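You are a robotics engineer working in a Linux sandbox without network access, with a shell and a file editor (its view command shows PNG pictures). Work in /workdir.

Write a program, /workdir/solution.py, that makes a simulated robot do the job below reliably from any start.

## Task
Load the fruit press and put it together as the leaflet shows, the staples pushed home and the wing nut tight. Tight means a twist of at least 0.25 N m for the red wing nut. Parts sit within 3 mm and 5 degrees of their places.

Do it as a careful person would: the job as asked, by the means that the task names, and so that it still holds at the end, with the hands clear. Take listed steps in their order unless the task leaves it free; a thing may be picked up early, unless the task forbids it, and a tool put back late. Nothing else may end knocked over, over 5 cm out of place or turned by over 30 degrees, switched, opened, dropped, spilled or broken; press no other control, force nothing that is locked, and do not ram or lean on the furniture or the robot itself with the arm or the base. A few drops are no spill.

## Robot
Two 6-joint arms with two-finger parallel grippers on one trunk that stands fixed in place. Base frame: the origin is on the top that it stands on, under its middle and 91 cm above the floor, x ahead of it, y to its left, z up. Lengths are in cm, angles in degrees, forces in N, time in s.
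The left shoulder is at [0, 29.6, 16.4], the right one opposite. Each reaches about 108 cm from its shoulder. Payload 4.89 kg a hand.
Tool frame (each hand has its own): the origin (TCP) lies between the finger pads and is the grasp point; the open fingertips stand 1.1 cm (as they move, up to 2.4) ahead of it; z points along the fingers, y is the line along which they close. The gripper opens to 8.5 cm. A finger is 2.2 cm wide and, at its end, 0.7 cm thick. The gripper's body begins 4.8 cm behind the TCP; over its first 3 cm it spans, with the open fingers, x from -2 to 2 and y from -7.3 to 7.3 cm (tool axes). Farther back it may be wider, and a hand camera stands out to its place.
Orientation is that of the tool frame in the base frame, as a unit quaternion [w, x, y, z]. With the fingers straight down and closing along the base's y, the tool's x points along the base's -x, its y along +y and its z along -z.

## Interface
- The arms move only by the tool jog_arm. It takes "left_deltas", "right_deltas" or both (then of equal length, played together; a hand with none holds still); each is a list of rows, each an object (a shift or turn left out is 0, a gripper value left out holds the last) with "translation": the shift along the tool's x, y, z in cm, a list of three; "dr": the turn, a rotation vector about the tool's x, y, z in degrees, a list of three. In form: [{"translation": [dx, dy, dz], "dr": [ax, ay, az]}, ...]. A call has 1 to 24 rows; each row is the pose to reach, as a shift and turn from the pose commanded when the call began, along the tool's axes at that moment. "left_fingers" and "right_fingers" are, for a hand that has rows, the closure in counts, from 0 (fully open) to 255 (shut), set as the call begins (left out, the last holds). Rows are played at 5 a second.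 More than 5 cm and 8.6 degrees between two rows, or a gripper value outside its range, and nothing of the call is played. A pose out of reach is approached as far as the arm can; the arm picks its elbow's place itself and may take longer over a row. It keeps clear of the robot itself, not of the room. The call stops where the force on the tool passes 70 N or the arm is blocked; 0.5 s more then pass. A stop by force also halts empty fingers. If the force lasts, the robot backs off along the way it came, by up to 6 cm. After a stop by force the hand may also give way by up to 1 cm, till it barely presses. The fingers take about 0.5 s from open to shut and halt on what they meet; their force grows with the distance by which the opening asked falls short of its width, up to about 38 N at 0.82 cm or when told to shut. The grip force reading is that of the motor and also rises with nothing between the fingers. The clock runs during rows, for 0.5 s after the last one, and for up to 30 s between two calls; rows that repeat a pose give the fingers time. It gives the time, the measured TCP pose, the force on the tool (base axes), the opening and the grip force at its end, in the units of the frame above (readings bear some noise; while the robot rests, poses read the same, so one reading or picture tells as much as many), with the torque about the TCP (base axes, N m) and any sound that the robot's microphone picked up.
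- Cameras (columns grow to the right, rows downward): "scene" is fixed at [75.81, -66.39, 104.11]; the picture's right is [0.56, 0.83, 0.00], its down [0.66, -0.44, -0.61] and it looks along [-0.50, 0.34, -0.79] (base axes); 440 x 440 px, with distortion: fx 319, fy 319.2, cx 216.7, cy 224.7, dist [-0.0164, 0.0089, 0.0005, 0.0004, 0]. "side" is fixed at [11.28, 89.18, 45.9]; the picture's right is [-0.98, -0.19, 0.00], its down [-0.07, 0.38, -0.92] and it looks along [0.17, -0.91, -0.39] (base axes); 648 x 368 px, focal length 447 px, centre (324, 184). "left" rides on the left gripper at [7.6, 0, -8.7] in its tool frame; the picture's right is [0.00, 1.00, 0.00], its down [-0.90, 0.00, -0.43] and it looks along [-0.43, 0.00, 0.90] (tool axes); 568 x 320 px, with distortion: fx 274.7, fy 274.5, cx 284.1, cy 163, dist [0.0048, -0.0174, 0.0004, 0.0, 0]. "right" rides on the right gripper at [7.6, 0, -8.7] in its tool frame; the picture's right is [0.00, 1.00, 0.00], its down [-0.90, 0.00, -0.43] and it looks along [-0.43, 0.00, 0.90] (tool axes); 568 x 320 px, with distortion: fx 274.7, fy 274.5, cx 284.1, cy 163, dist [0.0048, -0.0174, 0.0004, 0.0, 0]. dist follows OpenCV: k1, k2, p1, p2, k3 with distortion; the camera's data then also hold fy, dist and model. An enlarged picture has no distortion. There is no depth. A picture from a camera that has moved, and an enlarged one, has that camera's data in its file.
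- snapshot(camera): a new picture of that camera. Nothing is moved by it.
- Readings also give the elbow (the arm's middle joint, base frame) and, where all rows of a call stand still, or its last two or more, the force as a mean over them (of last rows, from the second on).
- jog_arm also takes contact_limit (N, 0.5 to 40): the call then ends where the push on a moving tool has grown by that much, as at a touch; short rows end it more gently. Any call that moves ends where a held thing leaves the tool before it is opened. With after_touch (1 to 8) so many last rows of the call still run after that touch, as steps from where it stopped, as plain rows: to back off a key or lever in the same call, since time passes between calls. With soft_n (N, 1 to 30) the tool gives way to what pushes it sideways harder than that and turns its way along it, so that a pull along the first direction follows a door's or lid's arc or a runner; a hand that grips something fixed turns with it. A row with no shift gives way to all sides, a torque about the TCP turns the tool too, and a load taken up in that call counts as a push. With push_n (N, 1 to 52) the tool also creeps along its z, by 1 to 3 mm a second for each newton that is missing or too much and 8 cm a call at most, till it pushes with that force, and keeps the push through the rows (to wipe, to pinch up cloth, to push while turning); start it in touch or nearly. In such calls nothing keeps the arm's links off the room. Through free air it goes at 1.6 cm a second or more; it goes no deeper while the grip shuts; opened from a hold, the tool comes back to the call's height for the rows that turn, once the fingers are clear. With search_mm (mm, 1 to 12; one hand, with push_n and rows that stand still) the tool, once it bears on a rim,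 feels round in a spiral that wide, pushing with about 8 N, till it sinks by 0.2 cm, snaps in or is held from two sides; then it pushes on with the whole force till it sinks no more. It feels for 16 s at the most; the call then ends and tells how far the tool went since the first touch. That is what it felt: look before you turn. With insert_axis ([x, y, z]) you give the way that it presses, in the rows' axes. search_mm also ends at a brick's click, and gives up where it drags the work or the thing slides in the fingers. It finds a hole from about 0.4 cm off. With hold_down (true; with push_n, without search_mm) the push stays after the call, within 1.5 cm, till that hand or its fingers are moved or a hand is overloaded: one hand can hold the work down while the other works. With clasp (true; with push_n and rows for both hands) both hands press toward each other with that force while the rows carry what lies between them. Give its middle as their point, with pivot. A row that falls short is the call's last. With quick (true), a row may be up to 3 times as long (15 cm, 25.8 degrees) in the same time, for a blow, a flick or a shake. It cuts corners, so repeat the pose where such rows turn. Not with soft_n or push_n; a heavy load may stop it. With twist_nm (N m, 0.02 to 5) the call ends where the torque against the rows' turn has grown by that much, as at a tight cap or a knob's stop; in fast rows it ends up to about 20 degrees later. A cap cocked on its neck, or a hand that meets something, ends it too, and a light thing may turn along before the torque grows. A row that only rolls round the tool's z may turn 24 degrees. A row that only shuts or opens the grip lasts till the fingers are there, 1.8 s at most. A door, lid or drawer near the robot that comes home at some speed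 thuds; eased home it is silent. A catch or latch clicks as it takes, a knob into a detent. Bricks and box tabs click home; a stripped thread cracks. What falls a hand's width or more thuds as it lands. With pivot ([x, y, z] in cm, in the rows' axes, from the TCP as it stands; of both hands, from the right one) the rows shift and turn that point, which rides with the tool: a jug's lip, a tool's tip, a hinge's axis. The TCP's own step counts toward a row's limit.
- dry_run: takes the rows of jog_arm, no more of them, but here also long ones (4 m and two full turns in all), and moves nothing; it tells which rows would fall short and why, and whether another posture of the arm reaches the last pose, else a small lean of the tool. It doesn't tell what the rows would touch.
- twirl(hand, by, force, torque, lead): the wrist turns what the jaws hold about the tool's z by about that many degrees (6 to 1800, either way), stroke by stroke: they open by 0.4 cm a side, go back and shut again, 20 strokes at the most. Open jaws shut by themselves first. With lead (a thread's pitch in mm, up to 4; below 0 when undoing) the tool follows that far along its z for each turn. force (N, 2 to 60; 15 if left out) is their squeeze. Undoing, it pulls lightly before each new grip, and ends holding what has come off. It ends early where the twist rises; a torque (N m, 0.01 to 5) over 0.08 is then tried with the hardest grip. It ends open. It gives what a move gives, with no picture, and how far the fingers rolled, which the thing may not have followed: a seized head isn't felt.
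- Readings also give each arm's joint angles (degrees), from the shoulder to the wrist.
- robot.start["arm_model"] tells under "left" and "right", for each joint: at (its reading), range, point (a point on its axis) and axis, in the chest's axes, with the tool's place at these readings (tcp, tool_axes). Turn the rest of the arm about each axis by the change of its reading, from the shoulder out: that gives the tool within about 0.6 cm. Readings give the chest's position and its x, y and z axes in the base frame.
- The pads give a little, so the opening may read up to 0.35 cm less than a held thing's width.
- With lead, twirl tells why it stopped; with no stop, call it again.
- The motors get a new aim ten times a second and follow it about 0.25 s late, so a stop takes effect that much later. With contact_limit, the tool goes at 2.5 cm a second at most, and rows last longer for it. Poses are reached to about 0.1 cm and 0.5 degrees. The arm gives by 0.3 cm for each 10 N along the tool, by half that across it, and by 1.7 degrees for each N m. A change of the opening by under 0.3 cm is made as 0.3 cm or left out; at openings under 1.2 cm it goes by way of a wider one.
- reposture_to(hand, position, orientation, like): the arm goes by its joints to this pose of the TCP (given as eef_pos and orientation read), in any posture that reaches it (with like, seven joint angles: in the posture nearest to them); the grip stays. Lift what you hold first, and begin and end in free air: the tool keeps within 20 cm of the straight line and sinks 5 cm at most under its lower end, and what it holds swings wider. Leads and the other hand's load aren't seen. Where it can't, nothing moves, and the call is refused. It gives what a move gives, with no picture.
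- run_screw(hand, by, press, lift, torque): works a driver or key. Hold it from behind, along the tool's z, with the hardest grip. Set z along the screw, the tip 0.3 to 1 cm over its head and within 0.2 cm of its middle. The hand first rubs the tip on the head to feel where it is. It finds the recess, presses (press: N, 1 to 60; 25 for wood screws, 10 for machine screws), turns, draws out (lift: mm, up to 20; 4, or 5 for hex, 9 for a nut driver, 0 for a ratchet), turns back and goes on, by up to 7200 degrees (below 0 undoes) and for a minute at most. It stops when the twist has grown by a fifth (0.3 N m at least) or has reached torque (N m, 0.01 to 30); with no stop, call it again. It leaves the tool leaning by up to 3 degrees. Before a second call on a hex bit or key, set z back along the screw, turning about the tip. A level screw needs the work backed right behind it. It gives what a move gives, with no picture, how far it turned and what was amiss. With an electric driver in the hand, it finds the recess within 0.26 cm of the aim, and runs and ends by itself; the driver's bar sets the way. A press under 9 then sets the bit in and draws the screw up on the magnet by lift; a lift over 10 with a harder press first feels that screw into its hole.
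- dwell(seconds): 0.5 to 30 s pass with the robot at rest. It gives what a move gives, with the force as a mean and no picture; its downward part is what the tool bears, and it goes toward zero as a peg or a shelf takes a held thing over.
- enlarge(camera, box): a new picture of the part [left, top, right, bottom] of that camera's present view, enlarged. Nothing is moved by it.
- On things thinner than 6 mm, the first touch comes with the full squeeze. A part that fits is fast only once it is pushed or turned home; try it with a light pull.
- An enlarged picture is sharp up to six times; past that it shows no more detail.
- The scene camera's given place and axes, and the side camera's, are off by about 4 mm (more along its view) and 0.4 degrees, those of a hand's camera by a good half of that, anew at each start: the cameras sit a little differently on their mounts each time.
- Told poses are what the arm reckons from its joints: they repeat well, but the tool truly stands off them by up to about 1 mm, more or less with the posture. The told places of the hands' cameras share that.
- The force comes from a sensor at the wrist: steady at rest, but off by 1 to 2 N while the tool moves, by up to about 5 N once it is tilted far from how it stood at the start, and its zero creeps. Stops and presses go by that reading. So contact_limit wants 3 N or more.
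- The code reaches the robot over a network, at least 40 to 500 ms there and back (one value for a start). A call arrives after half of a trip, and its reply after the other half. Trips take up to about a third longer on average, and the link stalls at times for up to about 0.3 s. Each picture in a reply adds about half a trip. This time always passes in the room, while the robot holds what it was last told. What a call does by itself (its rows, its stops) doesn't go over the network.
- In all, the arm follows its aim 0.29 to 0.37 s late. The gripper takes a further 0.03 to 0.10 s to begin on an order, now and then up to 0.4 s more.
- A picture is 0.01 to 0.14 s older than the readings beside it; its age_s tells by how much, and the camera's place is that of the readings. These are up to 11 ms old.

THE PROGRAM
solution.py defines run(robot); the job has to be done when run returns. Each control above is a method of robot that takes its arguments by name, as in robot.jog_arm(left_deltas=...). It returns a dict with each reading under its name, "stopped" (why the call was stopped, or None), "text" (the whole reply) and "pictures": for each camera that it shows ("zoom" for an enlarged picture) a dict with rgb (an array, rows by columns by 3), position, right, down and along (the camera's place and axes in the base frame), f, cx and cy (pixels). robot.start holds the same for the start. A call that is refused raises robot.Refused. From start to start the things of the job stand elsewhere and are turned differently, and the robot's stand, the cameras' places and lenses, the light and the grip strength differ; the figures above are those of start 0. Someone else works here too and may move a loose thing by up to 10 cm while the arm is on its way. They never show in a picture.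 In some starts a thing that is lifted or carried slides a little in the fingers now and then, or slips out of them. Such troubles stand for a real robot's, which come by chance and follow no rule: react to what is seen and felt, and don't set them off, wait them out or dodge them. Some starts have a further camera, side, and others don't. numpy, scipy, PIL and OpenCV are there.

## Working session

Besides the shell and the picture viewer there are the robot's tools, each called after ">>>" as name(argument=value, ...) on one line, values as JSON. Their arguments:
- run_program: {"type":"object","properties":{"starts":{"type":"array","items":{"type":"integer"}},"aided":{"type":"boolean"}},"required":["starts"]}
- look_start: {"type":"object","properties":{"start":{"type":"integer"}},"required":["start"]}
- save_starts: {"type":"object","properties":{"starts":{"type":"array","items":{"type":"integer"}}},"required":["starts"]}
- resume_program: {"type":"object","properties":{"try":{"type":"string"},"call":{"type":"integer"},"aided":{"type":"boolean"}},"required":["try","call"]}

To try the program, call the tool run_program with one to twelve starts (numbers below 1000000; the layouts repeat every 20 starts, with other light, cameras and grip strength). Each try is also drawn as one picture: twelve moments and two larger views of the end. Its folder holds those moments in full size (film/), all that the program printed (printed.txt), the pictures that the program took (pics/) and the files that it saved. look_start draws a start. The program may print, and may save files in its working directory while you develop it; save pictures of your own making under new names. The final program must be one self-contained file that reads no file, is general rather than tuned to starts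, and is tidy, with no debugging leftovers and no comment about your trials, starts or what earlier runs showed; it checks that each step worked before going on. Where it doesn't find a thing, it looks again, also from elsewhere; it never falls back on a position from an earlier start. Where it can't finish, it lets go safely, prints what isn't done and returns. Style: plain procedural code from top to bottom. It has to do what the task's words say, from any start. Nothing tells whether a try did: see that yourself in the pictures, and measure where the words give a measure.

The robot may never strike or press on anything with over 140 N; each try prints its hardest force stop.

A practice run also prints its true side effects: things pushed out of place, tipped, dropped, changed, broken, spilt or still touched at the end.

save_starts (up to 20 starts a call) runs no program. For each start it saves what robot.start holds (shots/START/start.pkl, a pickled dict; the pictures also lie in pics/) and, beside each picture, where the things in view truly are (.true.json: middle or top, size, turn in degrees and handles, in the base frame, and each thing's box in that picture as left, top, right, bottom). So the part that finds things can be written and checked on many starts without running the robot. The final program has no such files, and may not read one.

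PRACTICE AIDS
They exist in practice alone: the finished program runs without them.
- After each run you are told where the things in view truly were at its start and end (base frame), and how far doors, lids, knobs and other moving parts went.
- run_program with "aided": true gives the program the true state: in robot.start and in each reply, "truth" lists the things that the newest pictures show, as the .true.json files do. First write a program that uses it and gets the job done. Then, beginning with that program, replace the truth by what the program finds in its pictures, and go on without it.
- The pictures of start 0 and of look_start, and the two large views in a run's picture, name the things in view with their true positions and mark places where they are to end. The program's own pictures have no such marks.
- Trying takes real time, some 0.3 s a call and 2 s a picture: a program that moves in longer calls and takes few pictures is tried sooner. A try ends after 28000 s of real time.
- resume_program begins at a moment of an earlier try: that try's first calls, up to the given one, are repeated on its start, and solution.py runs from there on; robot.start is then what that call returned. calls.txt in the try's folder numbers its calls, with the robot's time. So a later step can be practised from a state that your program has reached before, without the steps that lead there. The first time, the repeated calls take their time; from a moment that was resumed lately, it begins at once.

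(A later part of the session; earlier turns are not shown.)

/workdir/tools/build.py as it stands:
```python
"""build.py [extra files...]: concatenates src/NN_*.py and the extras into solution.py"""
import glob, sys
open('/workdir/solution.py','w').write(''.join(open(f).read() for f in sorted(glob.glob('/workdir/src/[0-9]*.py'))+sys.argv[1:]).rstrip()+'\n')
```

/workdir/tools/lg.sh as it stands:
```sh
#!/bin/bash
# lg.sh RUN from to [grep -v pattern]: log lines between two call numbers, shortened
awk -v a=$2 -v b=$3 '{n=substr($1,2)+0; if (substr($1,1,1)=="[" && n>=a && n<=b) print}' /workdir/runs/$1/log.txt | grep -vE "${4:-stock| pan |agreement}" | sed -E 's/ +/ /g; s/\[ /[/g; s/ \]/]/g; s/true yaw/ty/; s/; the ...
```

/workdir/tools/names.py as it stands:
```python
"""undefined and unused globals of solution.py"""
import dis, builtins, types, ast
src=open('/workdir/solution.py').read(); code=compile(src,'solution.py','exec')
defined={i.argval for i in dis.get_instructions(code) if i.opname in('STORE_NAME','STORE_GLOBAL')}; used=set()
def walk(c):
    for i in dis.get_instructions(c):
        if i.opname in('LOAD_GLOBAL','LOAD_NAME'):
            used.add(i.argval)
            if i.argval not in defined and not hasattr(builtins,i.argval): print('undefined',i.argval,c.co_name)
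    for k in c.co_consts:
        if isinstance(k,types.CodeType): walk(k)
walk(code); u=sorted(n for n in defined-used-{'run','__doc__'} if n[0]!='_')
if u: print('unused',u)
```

```bash
cd /workdir && ls && ls src tools && wc -l src/* && tools/lg.sh 034_start179 639 850 | head -120
```

```text
__pycache__
log.txt
pics
runs
shots
solution.py
src
start0
tools
v
src:
10_geometry.py
20_shapes.py
30_robot.py
40_vision.py
45_finding.py
50_motion.py
55_looking.py
60_planning.py
70_handling.py
80_job.py

tools:
ba.py
build.py
debug.py
dev.py
dims.json
j.py
kin_test.py
lg.sh
lib0.py
lib1.py
measure.py
mk.sh
mkfall.sh
mkstate.py
mont.py
names.py
p_dry.py
p_lift.py
pics.py
show.py
sub.py
t_buried.py
t_centre.py
t_cover.py
t_drag.py
t_fall2.py
t_fallen.py
t_held.py
t_later.py
t_plan.py
t_refit.py
t_rel.py
t_rel_sum.py
t_stock.py
t_stuck.py
t_why.py
x_drop.py
x_drop2.py
x_fall.py
    55 src/10_geometry.py
   172 src/20_shapes.py
   127 src/30_robot.py
   166 src/40_vision.py
   133 src/45_finding.py
   248 src/50_motion.py
   337 src/55_looking.py
   371 src/60_planning.py
   415 src/70_handling.py
   238 src/80_job.py
  2262 total
[724 1435s] mount left [0.02 -0.01 -0.25] [0.25 0.46 0.02] right [0.16 -0.07 -0.27] [0.19 -0.14 0.06]
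[732 1473s] poor fit block 1 0.54 [35.7 2.27 13.2] yaw -87.4 tilt 2.2 | err [-0.1 -0.13 0.] ty -87 tilt 0
[732 1473s] seat block 1 0.54 ok off [0.09 0. 0.21 2.21] [2.36 -0.04 12.] [35.7 2.27 13.2] yaw -87.4 tilt 2.2 | err [-0.1 -0.13 0.] ty -87 tilt 0
[738 1484s] poor fit block 2 0.50 [35.68 6.87 13.18] yaw -86.8 tilt 2.3 | err [-0.02 -0.13 -0.02] ty -87 tilt 0
[738 1484s] seat block 2 0.50 ok off [0.07 0.02 0.78 2.28] [-2.26 0.05 11.98] [35.68 6.87 13.18] yaw -86.8 tilt 2.3 | err [-0.02 -0.13 -0.02] ty -87 tilt 0
[738 1484s] === state plate
[746 1505s] examine plate 2 0.78 [35.82 4.6 15.63] yaw 10.0 tilt 0.9 | err [0.02 -0.1 0.03] ty 40 tilt 0
[748 1516s] take plate left 60 tip [0. 0. 1.] no 78 tilt 1 open 5.2 room 3.0 slant 0
[752 1523s] closed 3.16
[753 1523s] held plate 1 0.71 gap 3.16 slip [-0.18 -0.01 0.15] [-0.11 1.62 0.07] [35.77 4.75 15.58] yaw 10.3 tilt 0.7 | err [-0.03 0.05 -0.02] ty 43 tilt 0
[757 1530s] held plate 1 0.74 gap 3.16 slip [-0.19 0.03 0.17] [-0.09 1.46 0.06] [35.76 4.74 22.68] yaw 10.3 tilt 0.5 | err [-0.04 0.04 -0.02] ty 43 tilt 0
[759 1533s] held plate 1 0.73 gap 3.16 slip [-0.17 0.06 0.22] [-0.08 1.15 0.05] [35.94 28.01 12.24] yaw 29.9 tilt 0.5 | err [-0.06 0.01 -0.06] ty 63 tilt 1
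[762 1540s] STOP left the force on the tool changed by as much as F [0.2, 2.1, -3.0] T [-0.3, 0.05, 0.0] gap 3.16
[762 1543s] touch -0.07 [0.2 2.1 -3.]
[764 1548s] set right
[778 1576s] seat moon 1 0.55 ok off [0.13 0. 0.77 0.] [-0.01 -0.12 9.2] [39.12 4.78 10.58] yaw -86.8 tilt 0.0 | err [0.02 -0.12 -0.02] ty -87 tilt 0
[784 1585s] seat moon 2 0.58 ok off [0.12 0. 0.76 0.] [0.06 -0.06 9.2] [32.34 4.39 10.58] yaw 93.2 tilt 0.0 | err [0.04 -0.11 -0.02] ty 93 tilt 0
[790 1590s] seat block 1 0.71 ok off [0.06 0.02 1.63 1.69] [2.36 0.07 12.02] [35.99 2.3 13.22] yaw -85.9 tilt 1.7 | err [0.09 -0.1 0.02] ty -86 tilt 0
[796 1596s] seat block 2 0.76 ok off [0.03 0.05 2.33 0.69] [-2.29 -0.02 11.95] [35.74 6.91 13.15] yaw -85.2 tilt 0.7 | err [0.14 -0.09 -0.05] ty -85 tilt 0
[796 1596s] is right [-0.04 -0.05]
[796 1596s] === state plate
[804 1617s] examine plate 2 0.77 [36.13 27.88 2.45] yaw 33.5 tilt 1.0 | err [0.03 -0.12 0.05] ty 63 tilt 0
[807 1629s] take plate left 60 tip [0. 0. 1.] no 50 tilt 1 open 5.2 room 3.0 slant 0
[811 1637s] closed 3.24
[812 1637s] held plate 1 0.76 gap 3.24 slip [-0.12 0.02 0.1] [0.07 0.08 -0.15] [36.17 28.02 2.34] yaw 31.6 tilt 0.5 | err [-0.03 0.02 -0.06] ty 63 tilt 0
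[816 1644s] held plate 1 0.74 gap 3.24 slip [-0.14 -0.03 0.12] [0.26 0.17 -0.13] [36.2 28.14 12.21] yaw 31.6 tilt 0.4 | err [-0. 0.04 -0.09] ty 64 tilt 0
[824 1657s] held plate 2 0.80 gap 3.24 slip [-0.16 -0.05 0.05] [0.86 -0.51 -0.1] [35.78 4.59 22.97] yaw -87.8 tilt 1.3 | err [0.08 -0.11 -0.03] ty -56 tilt 1
[830 1662s] held plate 2 0.79 gap 3.24 slip [-0.16 -0.08 0.06] [1.09 -0.43 -0.1] [35.8 4.57 20.83] yaw -87.4 tilt 0.4 | err [0.1 -0.13 -0.07] ty -55 tilt 0
[833 1670s] touch 0.07 [0.6 2.4 -1.6]
[835 1670s] held plate 2 0.78 gap 3.16 slip [-0.14 -0.07 0.11] [0.9 0.18 -0.09] [35.76 4.58 15.6] yaw -87.4 tilt 0.7 | err [0.06 -0.12 0.] ty -50 tilt 1
[835 1670s] seat plate 0.78 ok off [0.03 0.01 0.1 0.72] [-0.03 -0.02 14.41] [35.76 4.58 15.6] yaw -87.4 tilt 0.7 | err [0.06 -0.12 0.] ty -50 tilt 1
[841 1676s] seat plate 0.80 ok off [0.05 0.06 0.37 0.54] [0.02 -0.05 14.34] [35.75 4.61 15.53] yaw -87.2 tilt 0.5 | err [0.05 -0.09 -0.07] ty -50 tilt 0
[845 1689s] PRINT not done: washer, nut
[845 1689s] cpu 249 rss 360
```

```bash
cd /workdir && python3 tools/build.py && python3 tools/names.py; awk 'length>150' solution.py | wc -l; wc solution.py; grep -n -i -E "debug|truth|dbg|log\(|open\(|pickle|start [0-9]|trial" solution.py | head -20; cp solution.py /tmp/solution_035.py; rm -rf /tmp/src_035; cp -r src /tmp/src_035; cat src/80_job.py
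```

```text
0
  2262  14906 116530 solution.py
379:    red, green, blue = np.moveaxis(np.log(view['rgb'].astype(np.float32) + 20), 2, 0)


# ---------------------------------------------------------------- the wing nut

TIGHT = 0.25


def turning_room(hand, tool):
    """How far the wrist can turn clockwise from this pose."""
    joints = joints_for(hand, tool)
    return -1.0 if joints is None or abs(joints[5]) > 168 else 168 - SIDE[hand] * joints[5]


def roll(robot, hand, angle, step, **options):
    """Turns the tool about its own axis; clockwise, seen from above, for an angle over 0."""
    count = int(np.ceil(abs(angle) / step))
    return play(robot, hand, [tool_pose(hand) @ turn(z=angle * (i + 1) / count) for i in range(count)], **options)


def twist_now(robot, hand):
    return noted(robot.dwell(seconds=0.5))[hand + '_torque'][2]


def on_spindle(name):
    return norm(on_press(name)[:2, 3]) < 0.3 and tilt_of(on_press(name)) < 6 and on_press(name)[2, 3] < SPINDLE_TOP - 0.2


def regrip_nut(robot, hand):
    """Lets go of the nut, turns the wrist back above its wings and takes it again; gives the twist that the free hand reads."""
    name, held = held_name(hand), HELD.pop(hand)
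    set_fingers(robot, hand, held['grasp']['width'] + 0.7)
    glide(robot, hand, shift(z=3.2) @ tool_pose(hand), 1.6)
    pose, score = best_fit(name, [picture(robot, hand, points_of(name))], [THINGS[name]['pose'] @ turn(z=yaw) for yaw in (0, 12, -12)],
                           np.array([0.02, 0.02, 0.05, 0.01, 0.01, 20]))
    if score < 0.8 * FAIR:
        raise Trouble('the nut does not stand on the spindle as it was left')
    THINGS[name]['pose'] = shift(*THINGS['pan']['pose'][:2, 3], pose[2, 3]) @ turn(z=yaw_of(pose))
    upright = [grasp for grasp in GRASPS['nut'] if grasp['pose'][2, 2] < -0.99]
    grasp = max(upright, key=lambda grasp: turning_room(hand, THINGS[name]['pose'] @ grasp['pose']))
    tool = THINGS[name]['pose'] @ grasp['pose']
    roll(robot, hand, turning_room(hand, tool_pose(hand)) - turning_room(hand, tool), 22)
    glide(robot, hand, shift(z=2.8) @ tool)
    ease(robot, hand, tool, 'on its way to the nut')
    free_twist = twist_now(robot, hand)
    set_fingers(robot, hand, 0)
    HELD[hand] = {**held, 'grasp': grasp, 'pose': inv(tool_pose(hand)) @ THINGS[name]['pose']}
    return free_twist


def screw_down(robot, hand):
    """Runs the nut down the spindle stroke by stroke, and tightens it in small steps."""
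    name, free_twist, twists = held_name(hand), twist_now(robot, hand), []
    THINGS[name]['seat'] = None
    for _ in range(18):
        stopped = roll(robot, hand, turning_room(hand, tool_pose(hand)), 8, push_n=5, twist_nm=0.15)
        while stopped and turning_room(hand, tool_pose(hand)) > 4 and on_press(held_name(hand))[2, 3] < 17.6:
            twists.append(twist_now(robot, hand) - free_twist)
            if twists[-1] > 1.6 * TIGHT or (np.array(twists) > 1.1 * TIGHT).sum() > 16:
                return
            roll(robot, hand, 2, 0.7)
        free_twist = regrip_nut(robot, hand)
    raise Trouble('the nut does not come tight')


# ---------------------------------------------------------------- the job

def take(robot, name, goals, by_detour):
    """Takes hold of a thing in a way that leads to one of the goals; gives that move."""
    views = examine(robot, name)
    grasps = takeable(name, THINGS[name]['pose'])
    READING['barred'].clear()
    for _ in range(24):
        move = plan(name, grasps, goals, by_detour)
        if not move:
            break
        if approach(robot, name, move):
            grip(robot, name, move, views)
            return move
        READING['barred'].append((move['hand'], move['grasp']['number']))
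    if 'seat' not in THINGS[name] and drag(robot, name):
        raise Setback('the %s had to be drawn into the open' % name)
    raise Trouble('there is no way to take the %s' % name)


def install(robot, name):
    """Brings one part to a free seat of its kind; before its turn, or while the press is yet to be checked, only out of the way."""
    kind = THINGS[name]['kind']
    if 'seat' in THINGS[name] and kind == next_kind() != 'nut' and TROUBLES.count(kind) > 1 and check_afresh(robot, name):
        return
    taken = [THINGS[other]['seat'] for other in seated(kind)]
    places = [seat @ like for number, seat in enumerate(TASK[kind][0]) if number not in taken for like in likes_of(kind)]
    goals = [THINGS['pan']['pose'] @ place for place in places if kind == next_kind() and not READING['upset']]
    for by_detour in (True, True, False):
        move = take(robot, name, goals, by_detour)
        if 'detour' not in move:
            break
        raise_held(robot, move['hand'], move['slant'])
        glance_at_held(robot, move['hand'])
        set_down(robot, move['hand'], move['goal'])
        if not goals:
            return
    hands = [move['hand']]
    if kind != 'nut' or not on_spindle(name):
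        raise_held(robot, move['hand'], move['slant'])
        look_at_held(robot, move['hand'])
        if move['goal'] is None:
            move = hand_over(robot, move['hand'], goals, move['parking'])
        hands = bring_to_seat(robot, move['hand'], next(place for place, goal in zip(places, goals) if goal is move['goal']))
    if kind == 'nut':
        screw_down(robot, move['hand'])
    let_go(robot, move['hand'])
    THINGS[name]['seat'] = None
    if not (check_seat(robot, sight_pan(robot, hands), name) or check_afresh(robot, name)):
        raise Setback('the %s does not sit well' % name)
    READING['tried'].clear()


def put_aside(robot, hand):
    """Leaves the held thing where it was taken or at a free spot; the nut stays on the spindle."""
    name = held_name(hand)
    if THINGS[name]['kind'] == 'nut' and on_spindle(name):
        THINGS[name]['seat'] = None
        return let_go(robot, hand)
    raise_held(robot, hand)
    glance_at_held(robot, hand)
    origin, holding = HELD[hand]['origin'], {**HELD[hand]['grasp'], 'pose': inv(HELD[hand]['pose']), 'merit': 0}
    choices = [[origin]] if norm(origin[:2, 3] - THINGS['pan']['pose'][:2, 3]) > PAN_RADIUS else []
    choices += [*standing(name), *standing(name, [frame(THINGS[name]['pose'][:3, :3])])]
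    for goals in [[shift(z=rise) @ goal for goal in goals] for rise in (0, 1.5, 4) for goals in choices]:
        for _, grasp, goal in placings(name, [holding], goals):
            parking, room = room_to_place(name, goal, hand, grasp)
            if room > 0.2:
                park(robot, OTHER[hand], parking)
                return set_down(robot, hand, goal)
    raise Trouble('there is no place to put the %s down' % name)


def note_fall(name):
    """Expects a thing that has slipped out to lie below where it was, until it is seen again. A heavy one may have upset the press."""
    thing, others = THINGS[name], obstacles(name)
    if over_press(name) and thing['kind'] in ('half', 'moon', 'block', 'plate'):
        READING['upset'] = True
    while points_of(name)[:, 2].min() > 0.2 and distance_between(shape_of(name), thing['pose'], others) > -0.1:
        thing['pose'] = shift(z=-0.2) @ thing['pose']
    thing.pop('seat', None)
    FALLEN.add(thing['kind'])


def free_hands(robot):
    """Puts aside what is still held and takes both hands up and out."""
    for hand in list(HELD):
        if holds(hand):
            put_aside(robot, hand)
        else:
            note_fall(HELD.pop(hand)['name'])
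    for hand in SIDE:
        if hand_room(tool_pose(hand), gap_now(hand), kept_clear()) < 1.5:
            set_fingers(robot, hand, min(gap_now(hand) + 0.6, OPEN))
            withdraw(robot, hand)


def next_kind():
    return next((kind for kind, (seats, _) in TASK.items() if len(seated(kind)) < len(seats)), None)


def next_part():
    """The part to take next. What is on the press astray or out of turn comes first; after a fall, so does the find that is least sure."""
    kind = next_kind()
    astray = [name for name, thing in THINGS.items() if thing.get('seat', 0) is None] + sum(map(seated, kinds_after(kind)), [])
    loose = [name for name, thing in THINGS.items() if thing['kind'] == kind and 'seat' not in thing]
    choices = (sorted(astray, key=lambda name: -middle_of(name)[2])
               or sorted(loose, key=lambda name: THINGS[name]['score'], reverse=kind not in FALLEN))
    if not choices:
        raise Trouble('a %s is not to be seen' % kind)
    return choices[TROUBLES.count(kind) // 2 % len(choices)]


def check_top(robot):
    """Measures again the parts that were seated last."""
    for name in next((seated(kind) for kind in list(TASK)[-2::-1] if seated(kind)), []):
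        check_afresh(robot, name)


def set_right(robot):
    """After a fall onto the press, brings a locked basket back to the middle by a staple, and checks the parts that can slide."""
    READING['upset'] = False
    for name in seated('staple'):
        sight_afresh(robot, seated('half')[0])
        if abs(basket_offset()) < 0.15:
            break
        hand = take(robot, name, [THINGS[name]['pose']], False)['hand']
        centre_basket(robot, hand, watch(robot, hand, name, [on_press(name)] * 2))
        let_go(robot, hand)
    for name in seated('moon') or seated('bag'):
        check_under(robot, name)
    check_top(robot)


def build(robot):
    """Works through the leaflet, until all is seated or one kind of part has given too much trouble."""
    stale = True
    while next_kind() and TROUBLES.count(next_kind()) < 9:
        try:
            free_hands(robot)
            if stale:
                survey(robot, len(TROUBLES))
                stale = False
                check_top(robot)
            if READING['upset'] and 'seat' not in THINGS[next_part()]:
                set_right(robot)
            install(robot, next_part())
        except Exception as trouble:
            print(trouble)
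            TROUBLES.append(next_kind())
            stale = stale or not isinstance(trouble, Setback)


def stand_back(robot):
    """Lets go of what is still held, in the end right below where it is, and takes both arms away from the work."""
    for attempt in range(4):
        try:
            for hand in [hand for hand in HELD if attempt > 1 and holds(hand)]:
                touch_down(robot, hand, shift(z=-points_of(held_name(hand))[:, 2].min()) @ tool_pose(hand))
                let_go(robot, hand)
            free_hands(robot)
            for hand in sorted(SIDE, key=lambda hand: -tool_pose(hand)[2, 3]):
                park(robot, hand)
            return
        except Exception as trouble:
            print(trouble)


def run(robot):
    begin(robot)
    build(robot)
    stand_back(robot)
    undone = [kind for kind, (seats, _) in TASK.items() if len(seated(kind)) < len(seats)]
    print('not done: ' + ', '.join(undone) if undone else 'the press is put together')
```

>>> run_program(starts=[164,165,166,167,168,169,170,171])

```text
start 164: the program ran to its end; ended at 1801 s after 882 calls; force stops 0; side effects: none; picture: runs/035_start164/film.png
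truly, at the start (base frame, cm): fruit press pan middle [36.5, -2.3, 9.5], turned -85.0 degrees; press basket half middle [51.9, 35.2, 4.3], turned 126.0 degrees; basket staple middle [23.1, 31.9, 4.0], turned -83.0 degrees; apple pulp bag middle [54.5, -34.3, 2.6], turned 76.0 degrees; half moon board middle [15.0, -7.3, 1.4], turned -47.0 degrees; pressing block middle [15.7, 32.8, 1.9], turned 44.0 degrees; press basket half middle [32.7, 28.5, 5.5], turned -83.0 degrees; basket staple middle [22.5, 36.8, 4.0], turned -83.0 degrees; apple pulp bag middle [32.6, -23.6, 3.8], turned -64.0 degrees; half moon board middle [15.2, -24.2, 2.0], turned 158.0 degrees; pressing block middle [30.7, 45.2, 1.1], turned 103.0 degrees; pressure plate middle [44.4, -20.8, 2.4], turned -84.0 degrees; brass thrust washer middle [32.3, -40.8, 2.2], turned -91.0 degrees; red wing nut middle [32.5, -34.0, 2.7], turned -1.0 degrees; fruit press leaflet middle [64.3, 2.3, 13.3], turned -90.0 degrees; dark press board middle [34.0, -30.4, 1.6], turned -91.0 degrees
truly, at the end (base frame, cm): fruit press pan middle [36.5, -2.3, 9.5], turned -85.0 degrees; press basket half middle [41.3, -1.9, 8.3], turned -85.0 degrees; basket staple middle [37.1, 5.9, 11.7], turned -85.0 degrees; apple pulp bag middle [41.2, -1.9, 6.6], turned -85.0 degrees; half moon board middle [34.3, -2.4, 10.6], turned 94.0 degrees; pressing block middle [38.0, -4.5, 13.2], turned -84.0 degrees; press basket half middle [34.2, -2.5, 8.3], turned 94.0 degrees; basket staple middle [38.4, -10.3, 11.7], turned -85.0 degrees; apple pulp bag middle [34.4, -2.5, 6.6], turned 95.0 degrees; half moon board middle [41.2, -1.9, 10.6], turned -85.0 degrees; pressing block middle [37.6, 0.1, 13.2], turned -85.0 degrees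; pressure plate middle [37.7, -2.2, 15.6], turned -162.0 degrees; brass thrust washer middle [37.8, -2.1, 17.0], turned -129.0 degrees; red wing nut middle [37.8, -2.2, 18.7], turned 7.0 degrees
truly, parts that move: island near top drawer slides from 0 (shut) to 482 (open) mm: 0 at the start, 0 to 0 on the way, 0 at the end
the half 2 has been moved
the block 1 lies on another side than it seemed
the press is put together

start 165: the program ran to its end; ended at 1696 s after 922 calls; force stops 0; side effects: none; picture: runs/035_start165/film.png
truly, at the start (base frame, cm): fruit press pan middle [36.3, 3.9, 9.5], turned -82.0 degrees; press basket half middle [50.7, 42.3, 5.1], turned -9.0 degrees; basket staple middle [22.8, 38.6, 4.0], turned -84.0 degrees; apple pulp bag middle [43.0, -43.4, 2.6], turned -7.0 degrees; half moon board middle [31.7, -15.8, 2.6], turned -17.0 degrees; pressing block middle [45.6, 29.2, 2.4], turned -20.0 degrees; press basket half middle [32.3, 35.1, 5.5], turned -84.0 degrees; basket staple middle [22.3, 43.6, 4.0], turned -84.0 degrees; apple pulp bag middle [13.6, -28.4, 3.0], turned 128.0 degrees; half moon board middle [19.9, -41.1, 2.0], turned -6.0 degrees; pressing block middle [15.9, 5.8, 1.2], turned -146.0 degrees; pressure plate middle [48.9, -30.3, 2.2], turned 101.0 degrees; brass thrust washer middle [31.8, -35.5, 2.2], turned -90.0 degrees; red wing nut middle [31.8, -28.7, 2.7], turned 0.0 degrees; fruit press leaflet middle [63.2, 3.5, 13.3], turned -88.0 degrees; dark press board middle [33.4, -25.1, 1.6], turned -90.0 degrees
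truly, at the end (base frame, cm): fruit press pan middle [36.3, 3.9, 9.5], turned -83.0 degrees; press basket half middle [41.1, 4.5, 8.3], turned -83.0 degrees; basket staple middle [36.6, 12.2, 11.7], turned -83.0 degrees; apple pulp bag middle [40.9, 4.6, 6.6], turned -83.0 degrees; half moon board middle [34.1, 3.6, 10.6], turned 98.0 degrees; pressing block middle [37.3, 6.3, 13.2], turned -82.0 degrees; press basket half middle [34.0, 3.7, 8.3], turned 97.0 degrees; basket staple middle [38.5, -4.0, 11.7], turned 97.0 degrees; apple pulp bag middle [34.2, 3.6, 6.6], turned 97.0 degrees; half moon board middle [40.9, 4.7, 10.6], turned -82.0 degrees; pressing block middle [37.9, 1.8, 13.2], turned 98.0 degrees; pressure plate middle [37.6, 4.1, 15.6], turned 21.0 degrees; brass thrust washer middle [37.6, 4.1, 17.0], turned -110.0 degrees; red wing nut middle [37.6, 4.0, 18.7], turned -118.0 degrees
the nut does not stand on the spindle as it was left
the press is put together

start 166: the program ran to its end; ended at 2278 s after 1128 calls; force stops 0; side effects: none; picture: runs/035_start166/film.png
truly, at the start (base frame, cm): fruit press pan middle [30.0, 3.5, 9.5], turned -90.0 degrees; press basket half middle [45.6, 40.4, 5.2], turned 143.0 degrees; basket staple middle [20.0, 39.1, 4.0], turned -86.0 degrees; apple pulp bag middle [41.2, -15.0, 3.8], turned 59.0 degrees; half moon board middle [19.9, -18.3, 2.6], turned 176.0 degrees; pressing block middle [26.5, 50.5, 1.2], turned 104.0 degrees; press basket half middle [29.4, 35.2, 5.5], turned -86.0 degrees; basket staple middle [19.7, 44.1, 4.0], turned -86.0 degrees; apple pulp bag middle [31.9, -19.5, 3.8], turned -90.0 degrees; half moon board middle [9.1, -29.1, 1.4], turned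 -176.0 degrees; pressing block middle [40.7, 22.6, 2.4], turned -164.0 degrees; pressure plate middle [48.6, -30.8, 1.8], turned 59.0 degrees; brass thrust washer middle [28.5, -36.9, 2.2], turned -90.0 degrees; red wing nut middle [28.5, -30.1, 2.7], turned 0.0 degrees; beech press board middle [30.3, 35.2, 1.9], turned -86.0 degrees; dark press board middle [30.0, -26.5, 1.6], turned -90.0 degrees
truly, at the end (base frame, cm): fruit press pan middle [30.0, 3.5, 9.5], turned -90.0 degrees; press basket half middle [27.6, 3.5, 8.3], turned 90.0 degrees; basket staple middle [31.1, 11.6, 11.7], turned 90.0 degrees; apple pulp bag middle [34.6, 3.5, 6.6], turned -90.0 degrees; half moon board middle [27.8, 3.4, 10.6], turned 90.0 degrees; pressing block middle [31.3, 1.2, 13.2], turned 90.0 degrees; press basket half middle [34.8, 3.5, 8.3], turned -90.0 degrees; basket staple middle [31.2, -4.6, 11.7], turned -90.0 degrees; apple pulp bag middle [27.8, 3.5, 6.6], turned 90.0 degrees; half moon board middle [34.6, 3.5, 10.6], turned -90.0 degrees; pressing block middle [31.2, 5.8, 13.2], turned 90.0 degrees; pressure plate middle [31.2, 3.4, 15.6], turned -1.0 degrees; brass thrust washer middle [31.2, 3.4, 17.0], turned 177.0 degrees; red wing nut middle [31.2, 3.5, 18.7], turned -99.0 degrees
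truly, parts that move: island near top drawer slides from 0 (shut) to 482 (open) mm: 0 at the start, 0 to 0 on the way, 0 at the end
a half is not to be seen
the left hand was stopped lifting the moon 2
the left hand was stopped lifting the block 1
the press is put together

start 167: the program ran to its end; ended at 2121 s after 1043 calls; force stops 0; side effects: none; picture: runs/035_start167/film.png
truly, at the start (base frame, cm): fruit press pan middle [32.3, -3.6, 9.5], turned -95.0 degrees; press basket half middle [47.9, 28.5, 5.5], turned 90.0 degrees; basket staple middle [25.4, 31.6, 4.0], turned -88.0 degrees; apple pulp bag middle [12.6, -11.2, 2.6], turned 123.0 degrees; half moon board middle [44.1, -26.4, 2.6], turned 75.0 degrees; pressing block middle [16.0, 12.6, 1.2], turned 9.0 degrees; press basket half middle [34.6, 27.4, 5.5], turned -88.0 degrees; basket staple middle [25.2, 36.6, 4.0], turned -88.0 degrees; apple pulp bag middle [26.8, -48.8, 2.6], turned 6.0 degrees; half moon board middle [13.7, -26.9, 1.4], turned 174.0 degrees; pressing block middle [18.5, 26.3, 2.0], turned -67.0 degrees; pressure plate middle [45.5, -46.7, 2.1], turned 142.0 degrees; brass thrust washer middle [33.5, -41.9, 2.2], turned -90.0 degrees; red wing nut middle [33.5, -35.1, 2.7], turned 0.0 degrees; fruit press leaflet middle [64.0, -3.4, 13.3], turned -91.0 degrees
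truly, at the end (base frame, cm): fruit press pan middle [32.3, -3.6, 9.5], turned -95.0 degrees; press basket half middle [37.0, -4.0, 8.3], turned -95.0 degrees; basket staple middle [34.2, 4.4, 11.7], turned -94.0 degrees; apple pulp bag middle [36.9, -4.0, 6.6], turned -95.0 degrees; half moon board middle [36.9, -4.1, 10.6], turned -95.0 degrees; pressing block middle [33.4, -6.0, 13.2], turned -95.0 degrees; press basket half middle [29.9, -3.4, 8.3], turned 84.0 degrees; basket staple middle [32.7, -11.9, 11.7], turned -95.0 degrees; apple pulp bag middle [30.1, -3.5, 6.6], turned 85.0 degrees; half moon board middle [30.1, -3.5, 10.6], turned 85.0 degrees; pressing block middle [33.7, -1.5, 13.2], turned 85.0 degrees; pressure plate middle [33.6, -3.7, 15.6], turned 128.0 degrees; brass thrust washer middle [33.6, -3.7, 17.0], turned -127.0 degrees; red wing nut middle [33.5, -3.7, 18.7], turned -2.0 degrees
truly, parts that move: island near top drawer slides from 0 (shut) to 482 (open) mm: 0 at the start, 0 to 0 on the way, 0 at the end
the left hand was stopped lifting the half 2
stopped in row 19 (left hand): the held thing left the tool; the commanded pose is now the measured one
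stopped in row 10 (right hand): the held thing left the tool; the commanded pose is now the measured one
the press is put together

start 168: the program ran to its end; ended at 2072 s after 949 calls; force stops 0; side effects: none; picture: runs/035_start168/film.png
truly, at the start (base frame, cm): fruit press pan middle [37.0, -0.5, 9.5], turned -89.0 degrees; press basket half middle [53.8, 25.5, 5.3], turned -180.0 degrees; basket staple middle [24.6, 32.4, 4.0], turned -92.0 degrees; apple pulp bag middle [45.4, -24.5, 3.8], turned -90.0 degrees; half moon board middle [30.0, -23.0, 2.6], turned -137.0 degrees; pressing block middle [14.2, 7.7, 1.2], turned 1.0 degrees; press basket half middle [33.6, 27.6, 5.5], turned -92.0 degrees; basket staple middle [24.8, 37.4, 4.0], turned -92.0 degrees; apple pulp bag middle [22.2, -43.7, 3.8], turned -20.0 degrees; half moon board middle [14.2, -20.0, 1.4], turned 106.0 degrees; pressing block middle [17.4, 21.2, 2.0], turned -123.0 degrees; pressure plate middle [46.3, -37.0, 2.4], turned -80.0 degrees; brass thrust washer middle [33.5, -41.9, 2.2], turned -90.0 degrees; red wing nut middle [33.5, -35.1, 2.7], turned 0.0 degrees; fruit press leaflet middle [62.0, -0.1, 13.3], turned -88.0 degrees; dark press board middle [35.0, -31.5, 1.6], turned -90.0 degrees
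truly, at the end (base frame, cm): fruit press pan middle [37.0, -0.5, 9.5], turned -89.0 degrees; press basket half middle [41.8, -0.4, 8.3], turned -89.0 degrees; basket staple middle [38.3, -8.6, 11.7], turned 91.0 degrees; apple pulp bag middle [41.7, -0.4, 6.6], turned -89.0 degrees; half moon board middle [34.8, -0.5, 10.6], turned 91.0 degrees; pressing block middle [38.2, 1.9, 13.2], turned 92.0 degrees; press basket half middle [34.6, -0.5, 8.3], turned 91.0 degrees; basket staple middle [38.1, 7.6, 11.7], turned 91.0 degrees; apple pulp bag middle [34.9, -0.6, 6.6], turned 91.0 degrees; half moon board middle [41.7, -0.3, 10.6], turned -88.0 degrees; pressing block middle [38.4, -2.7, 13.2], turned -88.0 degrees; pressure plate middle [38.3, -0.4, 15.6], turned 125.0 degrees; brass thrust washer middle [38.2, -0.5, 17.0], turned 31.0 degrees; red wing nut middle [38.2, -0.5, 18.7], turned -96.0 degrees
truly, parts that move: island near top drawer slides from 0 (shut) to 482 (open) mm: 0 at the start, 0 to 0 on the way, 0 at the end
a half is not to be seen
the press is put together

start 169: the program ran to its end; ended at 1458 s after 786 calls; force stops 0; side effects: none; picture: runs/035_start169/film.png
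truly, at the start (base frame, cm): fruit press pan middle [37.6, 6.7, 9.5], turned -91.0 degrees; press basket half middle [46.7, 37.9, 5.5], turned -127.0 degrees; basket staple middle [25.2, 39.3, 4.0], turned -95.0 degrees; apple pulp bag middle [18.2, -26.9, 3.1], turned 84.0 degrees; half moon board middle [27.5, -14.0, 2.6], turned 103.0 degrees; pressing block middle [16.9, 9.3, 1.2], turned -1.0 degrees; press basket half middle [34.0, 34.1, 5.5], turned -95.0 degrees; basket staple middle [25.6, 44.3, 4.0], turned -95.0 degrees; apple pulp bag middle [44.0, -26.8, 3.8], turned 85.0 degrees; half moon board middle [21.7, -39.0, 2.2], turned -13.0 degrees; pressing block middle [15.6, -1.9, 1.2], turned 60.0 degrees; pressure plate middle [53.0, -23.3, 1.9], turned -178.0 degrees; brass thrust washer middle [34.4, -34.4, 2.2], turned -89.0 degrees; red wing nut middle [34.4, -27.6, 2.7], turned 1.0 degrees; fruit press leaflet middle [62.7, 4.6, 13.3], turned -91.0 degrees; dark press board middle [35.8, -24.0, 1.6], turned -89.0 degrees
truly, at the end (base frame, cm): fruit press pan middle [37.6, 6.7, 9.5], turned -91.0 degrees; press basket half middle [35.3, 6.8, 8.3], turned 89.0 degrees; basket staple middle [38.7, -1.3, 11.7], turned 89.0 degrees; apple pulp bag middle [35.5, 6.8, 6.6], turned 90.0 degrees; half moon board middle [42.3, 6.8, 10.6], turned -90.0 degrees; pressing block middle [38.8, 9.1, 13.2], turned -89.0 degrees; press basket half middle [42.5, 6.6, 8.3], turned -91.0 degrees; basket staple middle [39.0, 14.9, 11.7], turned 90.0 degrees; apple pulp bag middle [42.3, 6.7, 6.6], turned -90.0 degrees; half moon board middle [35.5, 6.7, 10.6], turned 90.0 degrees; pressing block middle [38.9, 4.3, 13.2], turned -89.0 degrees; pressure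 plate middle [38.9, 6.7, 15.6], turned 98.0 degrees; brass thrust washer middle [38.9, 6.6, 17.0], turned -178.0 degrees; red wing nut middle [38.8, 6.7, 18.7], turned -75.0 degrees
truly, parts that move: island near top drawer slides from 0 (shut) to 482 (open) mm: 0 at the start, 0 to 0 on the way, 0 at the end
the press is put together

start 170: the program ran to its end; ended at 2205 s after 987 calls; force stops 0; side effects: none; picture: runs/035_start170/film.png
truly, at the start (base frame, cm): fruit press pan middle [32.5, -1.7, 9.5], turned -92.0 degrees; press basket half middle [43.7, 33.5, 5.5], turned -81.0 degrees; basket staple middle [23.6, 34.7, 4.0], turned -81.0 degrees; apple pulp bag middle [44.7, -20.6, 3.8], turned -77.0 degrees; half moon board middle [33.3, -22.9, 2.6], turned -50.0 degrees; pressing block middle [32.5, 48.4, 1.1], turned 18.0 degrees; press basket half middle [33.3, 31.8, 5.5], turned -81.0 degrees; basket staple middle [22.8, 39.6, 4.0], turned -81.0 degrees; apple pulp bag middle [16.2, -20.7, 2.6], turned -153.0 degrees; half moon board middle [23.1, -41.1, 2.6], turned -114.0 degrees; pressing block middle [41.9, 20.1, 2.4], turned 89.0 degrees; pressure plate middle [42.7, -47.7, 1.9], turned -175.0 degrees; brass thrust washer middle [34.4, -41.8, 2.2], turned -91.0 degrees; red wing nut middle [34.5, -35.0, 2.7], turned -1.0 degrees; beech press board middle [34.2, 31.9, 1.9], turned -81.0 degrees; dark press board middle [36.0, -31.4, 1.6], turned -91.0 degrees
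truly, at the end (base frame, cm): fruit press pan middle [32.5, -1.7, 9.5], turned -92.0 degrees; press basket half middle [30.1, -1.6, 8.3], turned 88.0 degrees; basket staple middle [34.0, 6.4, 11.7], turned 88.0 degrees; apple pulp bag middle [37.1, -1.9, 6.6], turned -92.0 degrees; half moon board middle [37.1, -1.9, 10.6], turned -92.0 degrees; pressing block middle [33.6, -4.1, 13.2], turned -92.0 degrees; press basket half middle [37.3, -1.9, 8.3], turned -92.0 degrees; basket staple middle [33.4, -9.8, 11.7], turned -93.0 degrees; apple pulp bag middle [30.3, -1.6, 6.6], turned 87.0 degrees; half moon board middle [30.2, -1.5, 10.6], turned 88.0 degrees; pressing block middle [33.7, 0.6, 13.2], turned 87.0 degrees; pressure plate middle [33.8, -1.8, 15.6], turned 166.0 degrees; brass thrust washer middle [33.7, -1.8, 17.0], turned 175.0 degrees; red wing nut middle [33.7, -1.7, 18.7], turned -89.0 degrees
truly, parts that move: island near top drawer slides from 0 (shut) to 482 (open) mm: 0 at the start, 0 to 0 on the way, 0 at the end
the bag 2 has turned too far in the fingers
the right hand was stopped lifting the staple 1
stopped in row 10 (right hand): the held thing left the tool; the commanded pose is now the measured one
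the press is put together

start 171: the program ran to its end; ended at 1558 s after 825 calls; force stops 0; side effects: none; picture: runs/035_start171/film.png
truly, at the start (base frame, cm): fruit press pan middle [32.9, 0.7, 9.5], turned -94.0 degrees; press basket half middle [50.9, 34.4, 5.1], turned 26.0 degrees; basket staple middle [23.3, 34.4, 4.0], turned -83.0 degrees; apple pulp bag middle [44.7, -33.4, 3.8], turned -83.0 degrees; half moon board middle [24.4, -22.2, 2.6], turned 66.0 degrees; pressing block middle [22.4, 31.1, 2.4], turned -81.0 degrees; press basket half middle [32.9, 31.2, 5.5], turned -83.0 degrees; basket staple middle [22.6, 39.4, 4.0], turned -83.0 degrees; apple pulp bag middle [39.9, -18.6, 3.8], turned 160.0 degrees; half moon board middle [15.1, -30.3, 1.4], turned 92.0 degrees; pressing block middle [16.1, -1.8, 1.2], turned 172.0 degrees; pressure plate middle [55.1, -29.2, 1.2], turned -166.0 degrees; brass thrust washer middle [33.5, -41.9, 2.2], turned -90.0 degrees; red wing nut middle [33.5, -35.1, 2.7], turned 0.0 degrees; fruit press leaflet middle [62.7, -0.1, 13.3], turned -88.0 degrees; table card middle [91.5, -2.5, 2.3], turned -55.0 degrees
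truly, at the end (base frame, cm): fruit press pan middle [32.9, 0.7, 9.5], turned -94.0 degrees; press basket half middle [30.6, 0.9, 8.3], turned 86.0 degrees; basket staple middle [33.5, -7.6, 11.7], turned 85.0 degrees; apple pulp bag middle [37.5, 0.4, 6.6], turned -94.0 degrees; half moon board middle [37.5, 0.3, 10.6], turned -95.0 degrees; pressing block middle [34.0, -1.7, 13.2], turned 86.0 degrees; press basket half middle [37.7, 0.3, 8.3], turned -94.0 degrees; basket staple middle [34.8, 8.7, 11.7], turned 86.0 degrees; apple pulp bag middle [30.9, 0.7, 6.6], turned 85.0 degrees; half moon board middle [30.7, 0.9, 10.6], turned 86.0 degrees; pressing block middle [34.4, 2.9, 13.2], turned -94.0 degrees; pressure plate middle [34.2, 0.5, 15.6], turned 94.0 degrees; brass thrust washer middle [34.2, 0.5, 17.0], turned 173.0 degrees; red wing nut middle [34.1, 0.6, 18.7], turned 34.0 degrees
the right hand was stopped on its way to the bag 1
the press is put together
```

```bash
cd /workdir && ls runs/035_start165 && tail -30 runs/035_start165/calls.txt | cut -c1-220 && cat runs/035_start165/printed.txt
```

```text
calls.txt
film
film.png
pics
printed.txt
solution.py
893 1655.9 s jog_arm
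894 1656.9 s dwell
895 1658.2 s jog_arm
896 1659.3 s dwell
897 1660.6 s jog_arm
898 1661.6 s dwell
899 1663.0 s jog_arm
900 1664.0 s dwell
901 1666.2 s jog_arm
902 1667.3 s dwell
903 1668.6 s jog_arm
904 1669.7 s dwell
905 1671.0 s jog_arm
906 1672.0 s dwell
907 1673.3 s jog_arm
908 1674.4 s dwell
909 1675.7 s jog_arm
910 1676.8 s dwell
911 1678.1 s jog_arm
912 1679.1 s dwell
913 1680.4 s jog_arm
914 1681.5 s dwell
915 1682.8 s jog_arm
916 1683.8 s dwell
917 1685.2 s jog_arm
918 1687.5 s jog_arm
919 1687.5 s enlarge
920 1688.4 s enlarge
921 1694.6 s jog_arm
922 1696.1 s jog_arm
the nut does not stand on the spindle as it was left
the press is put together
```

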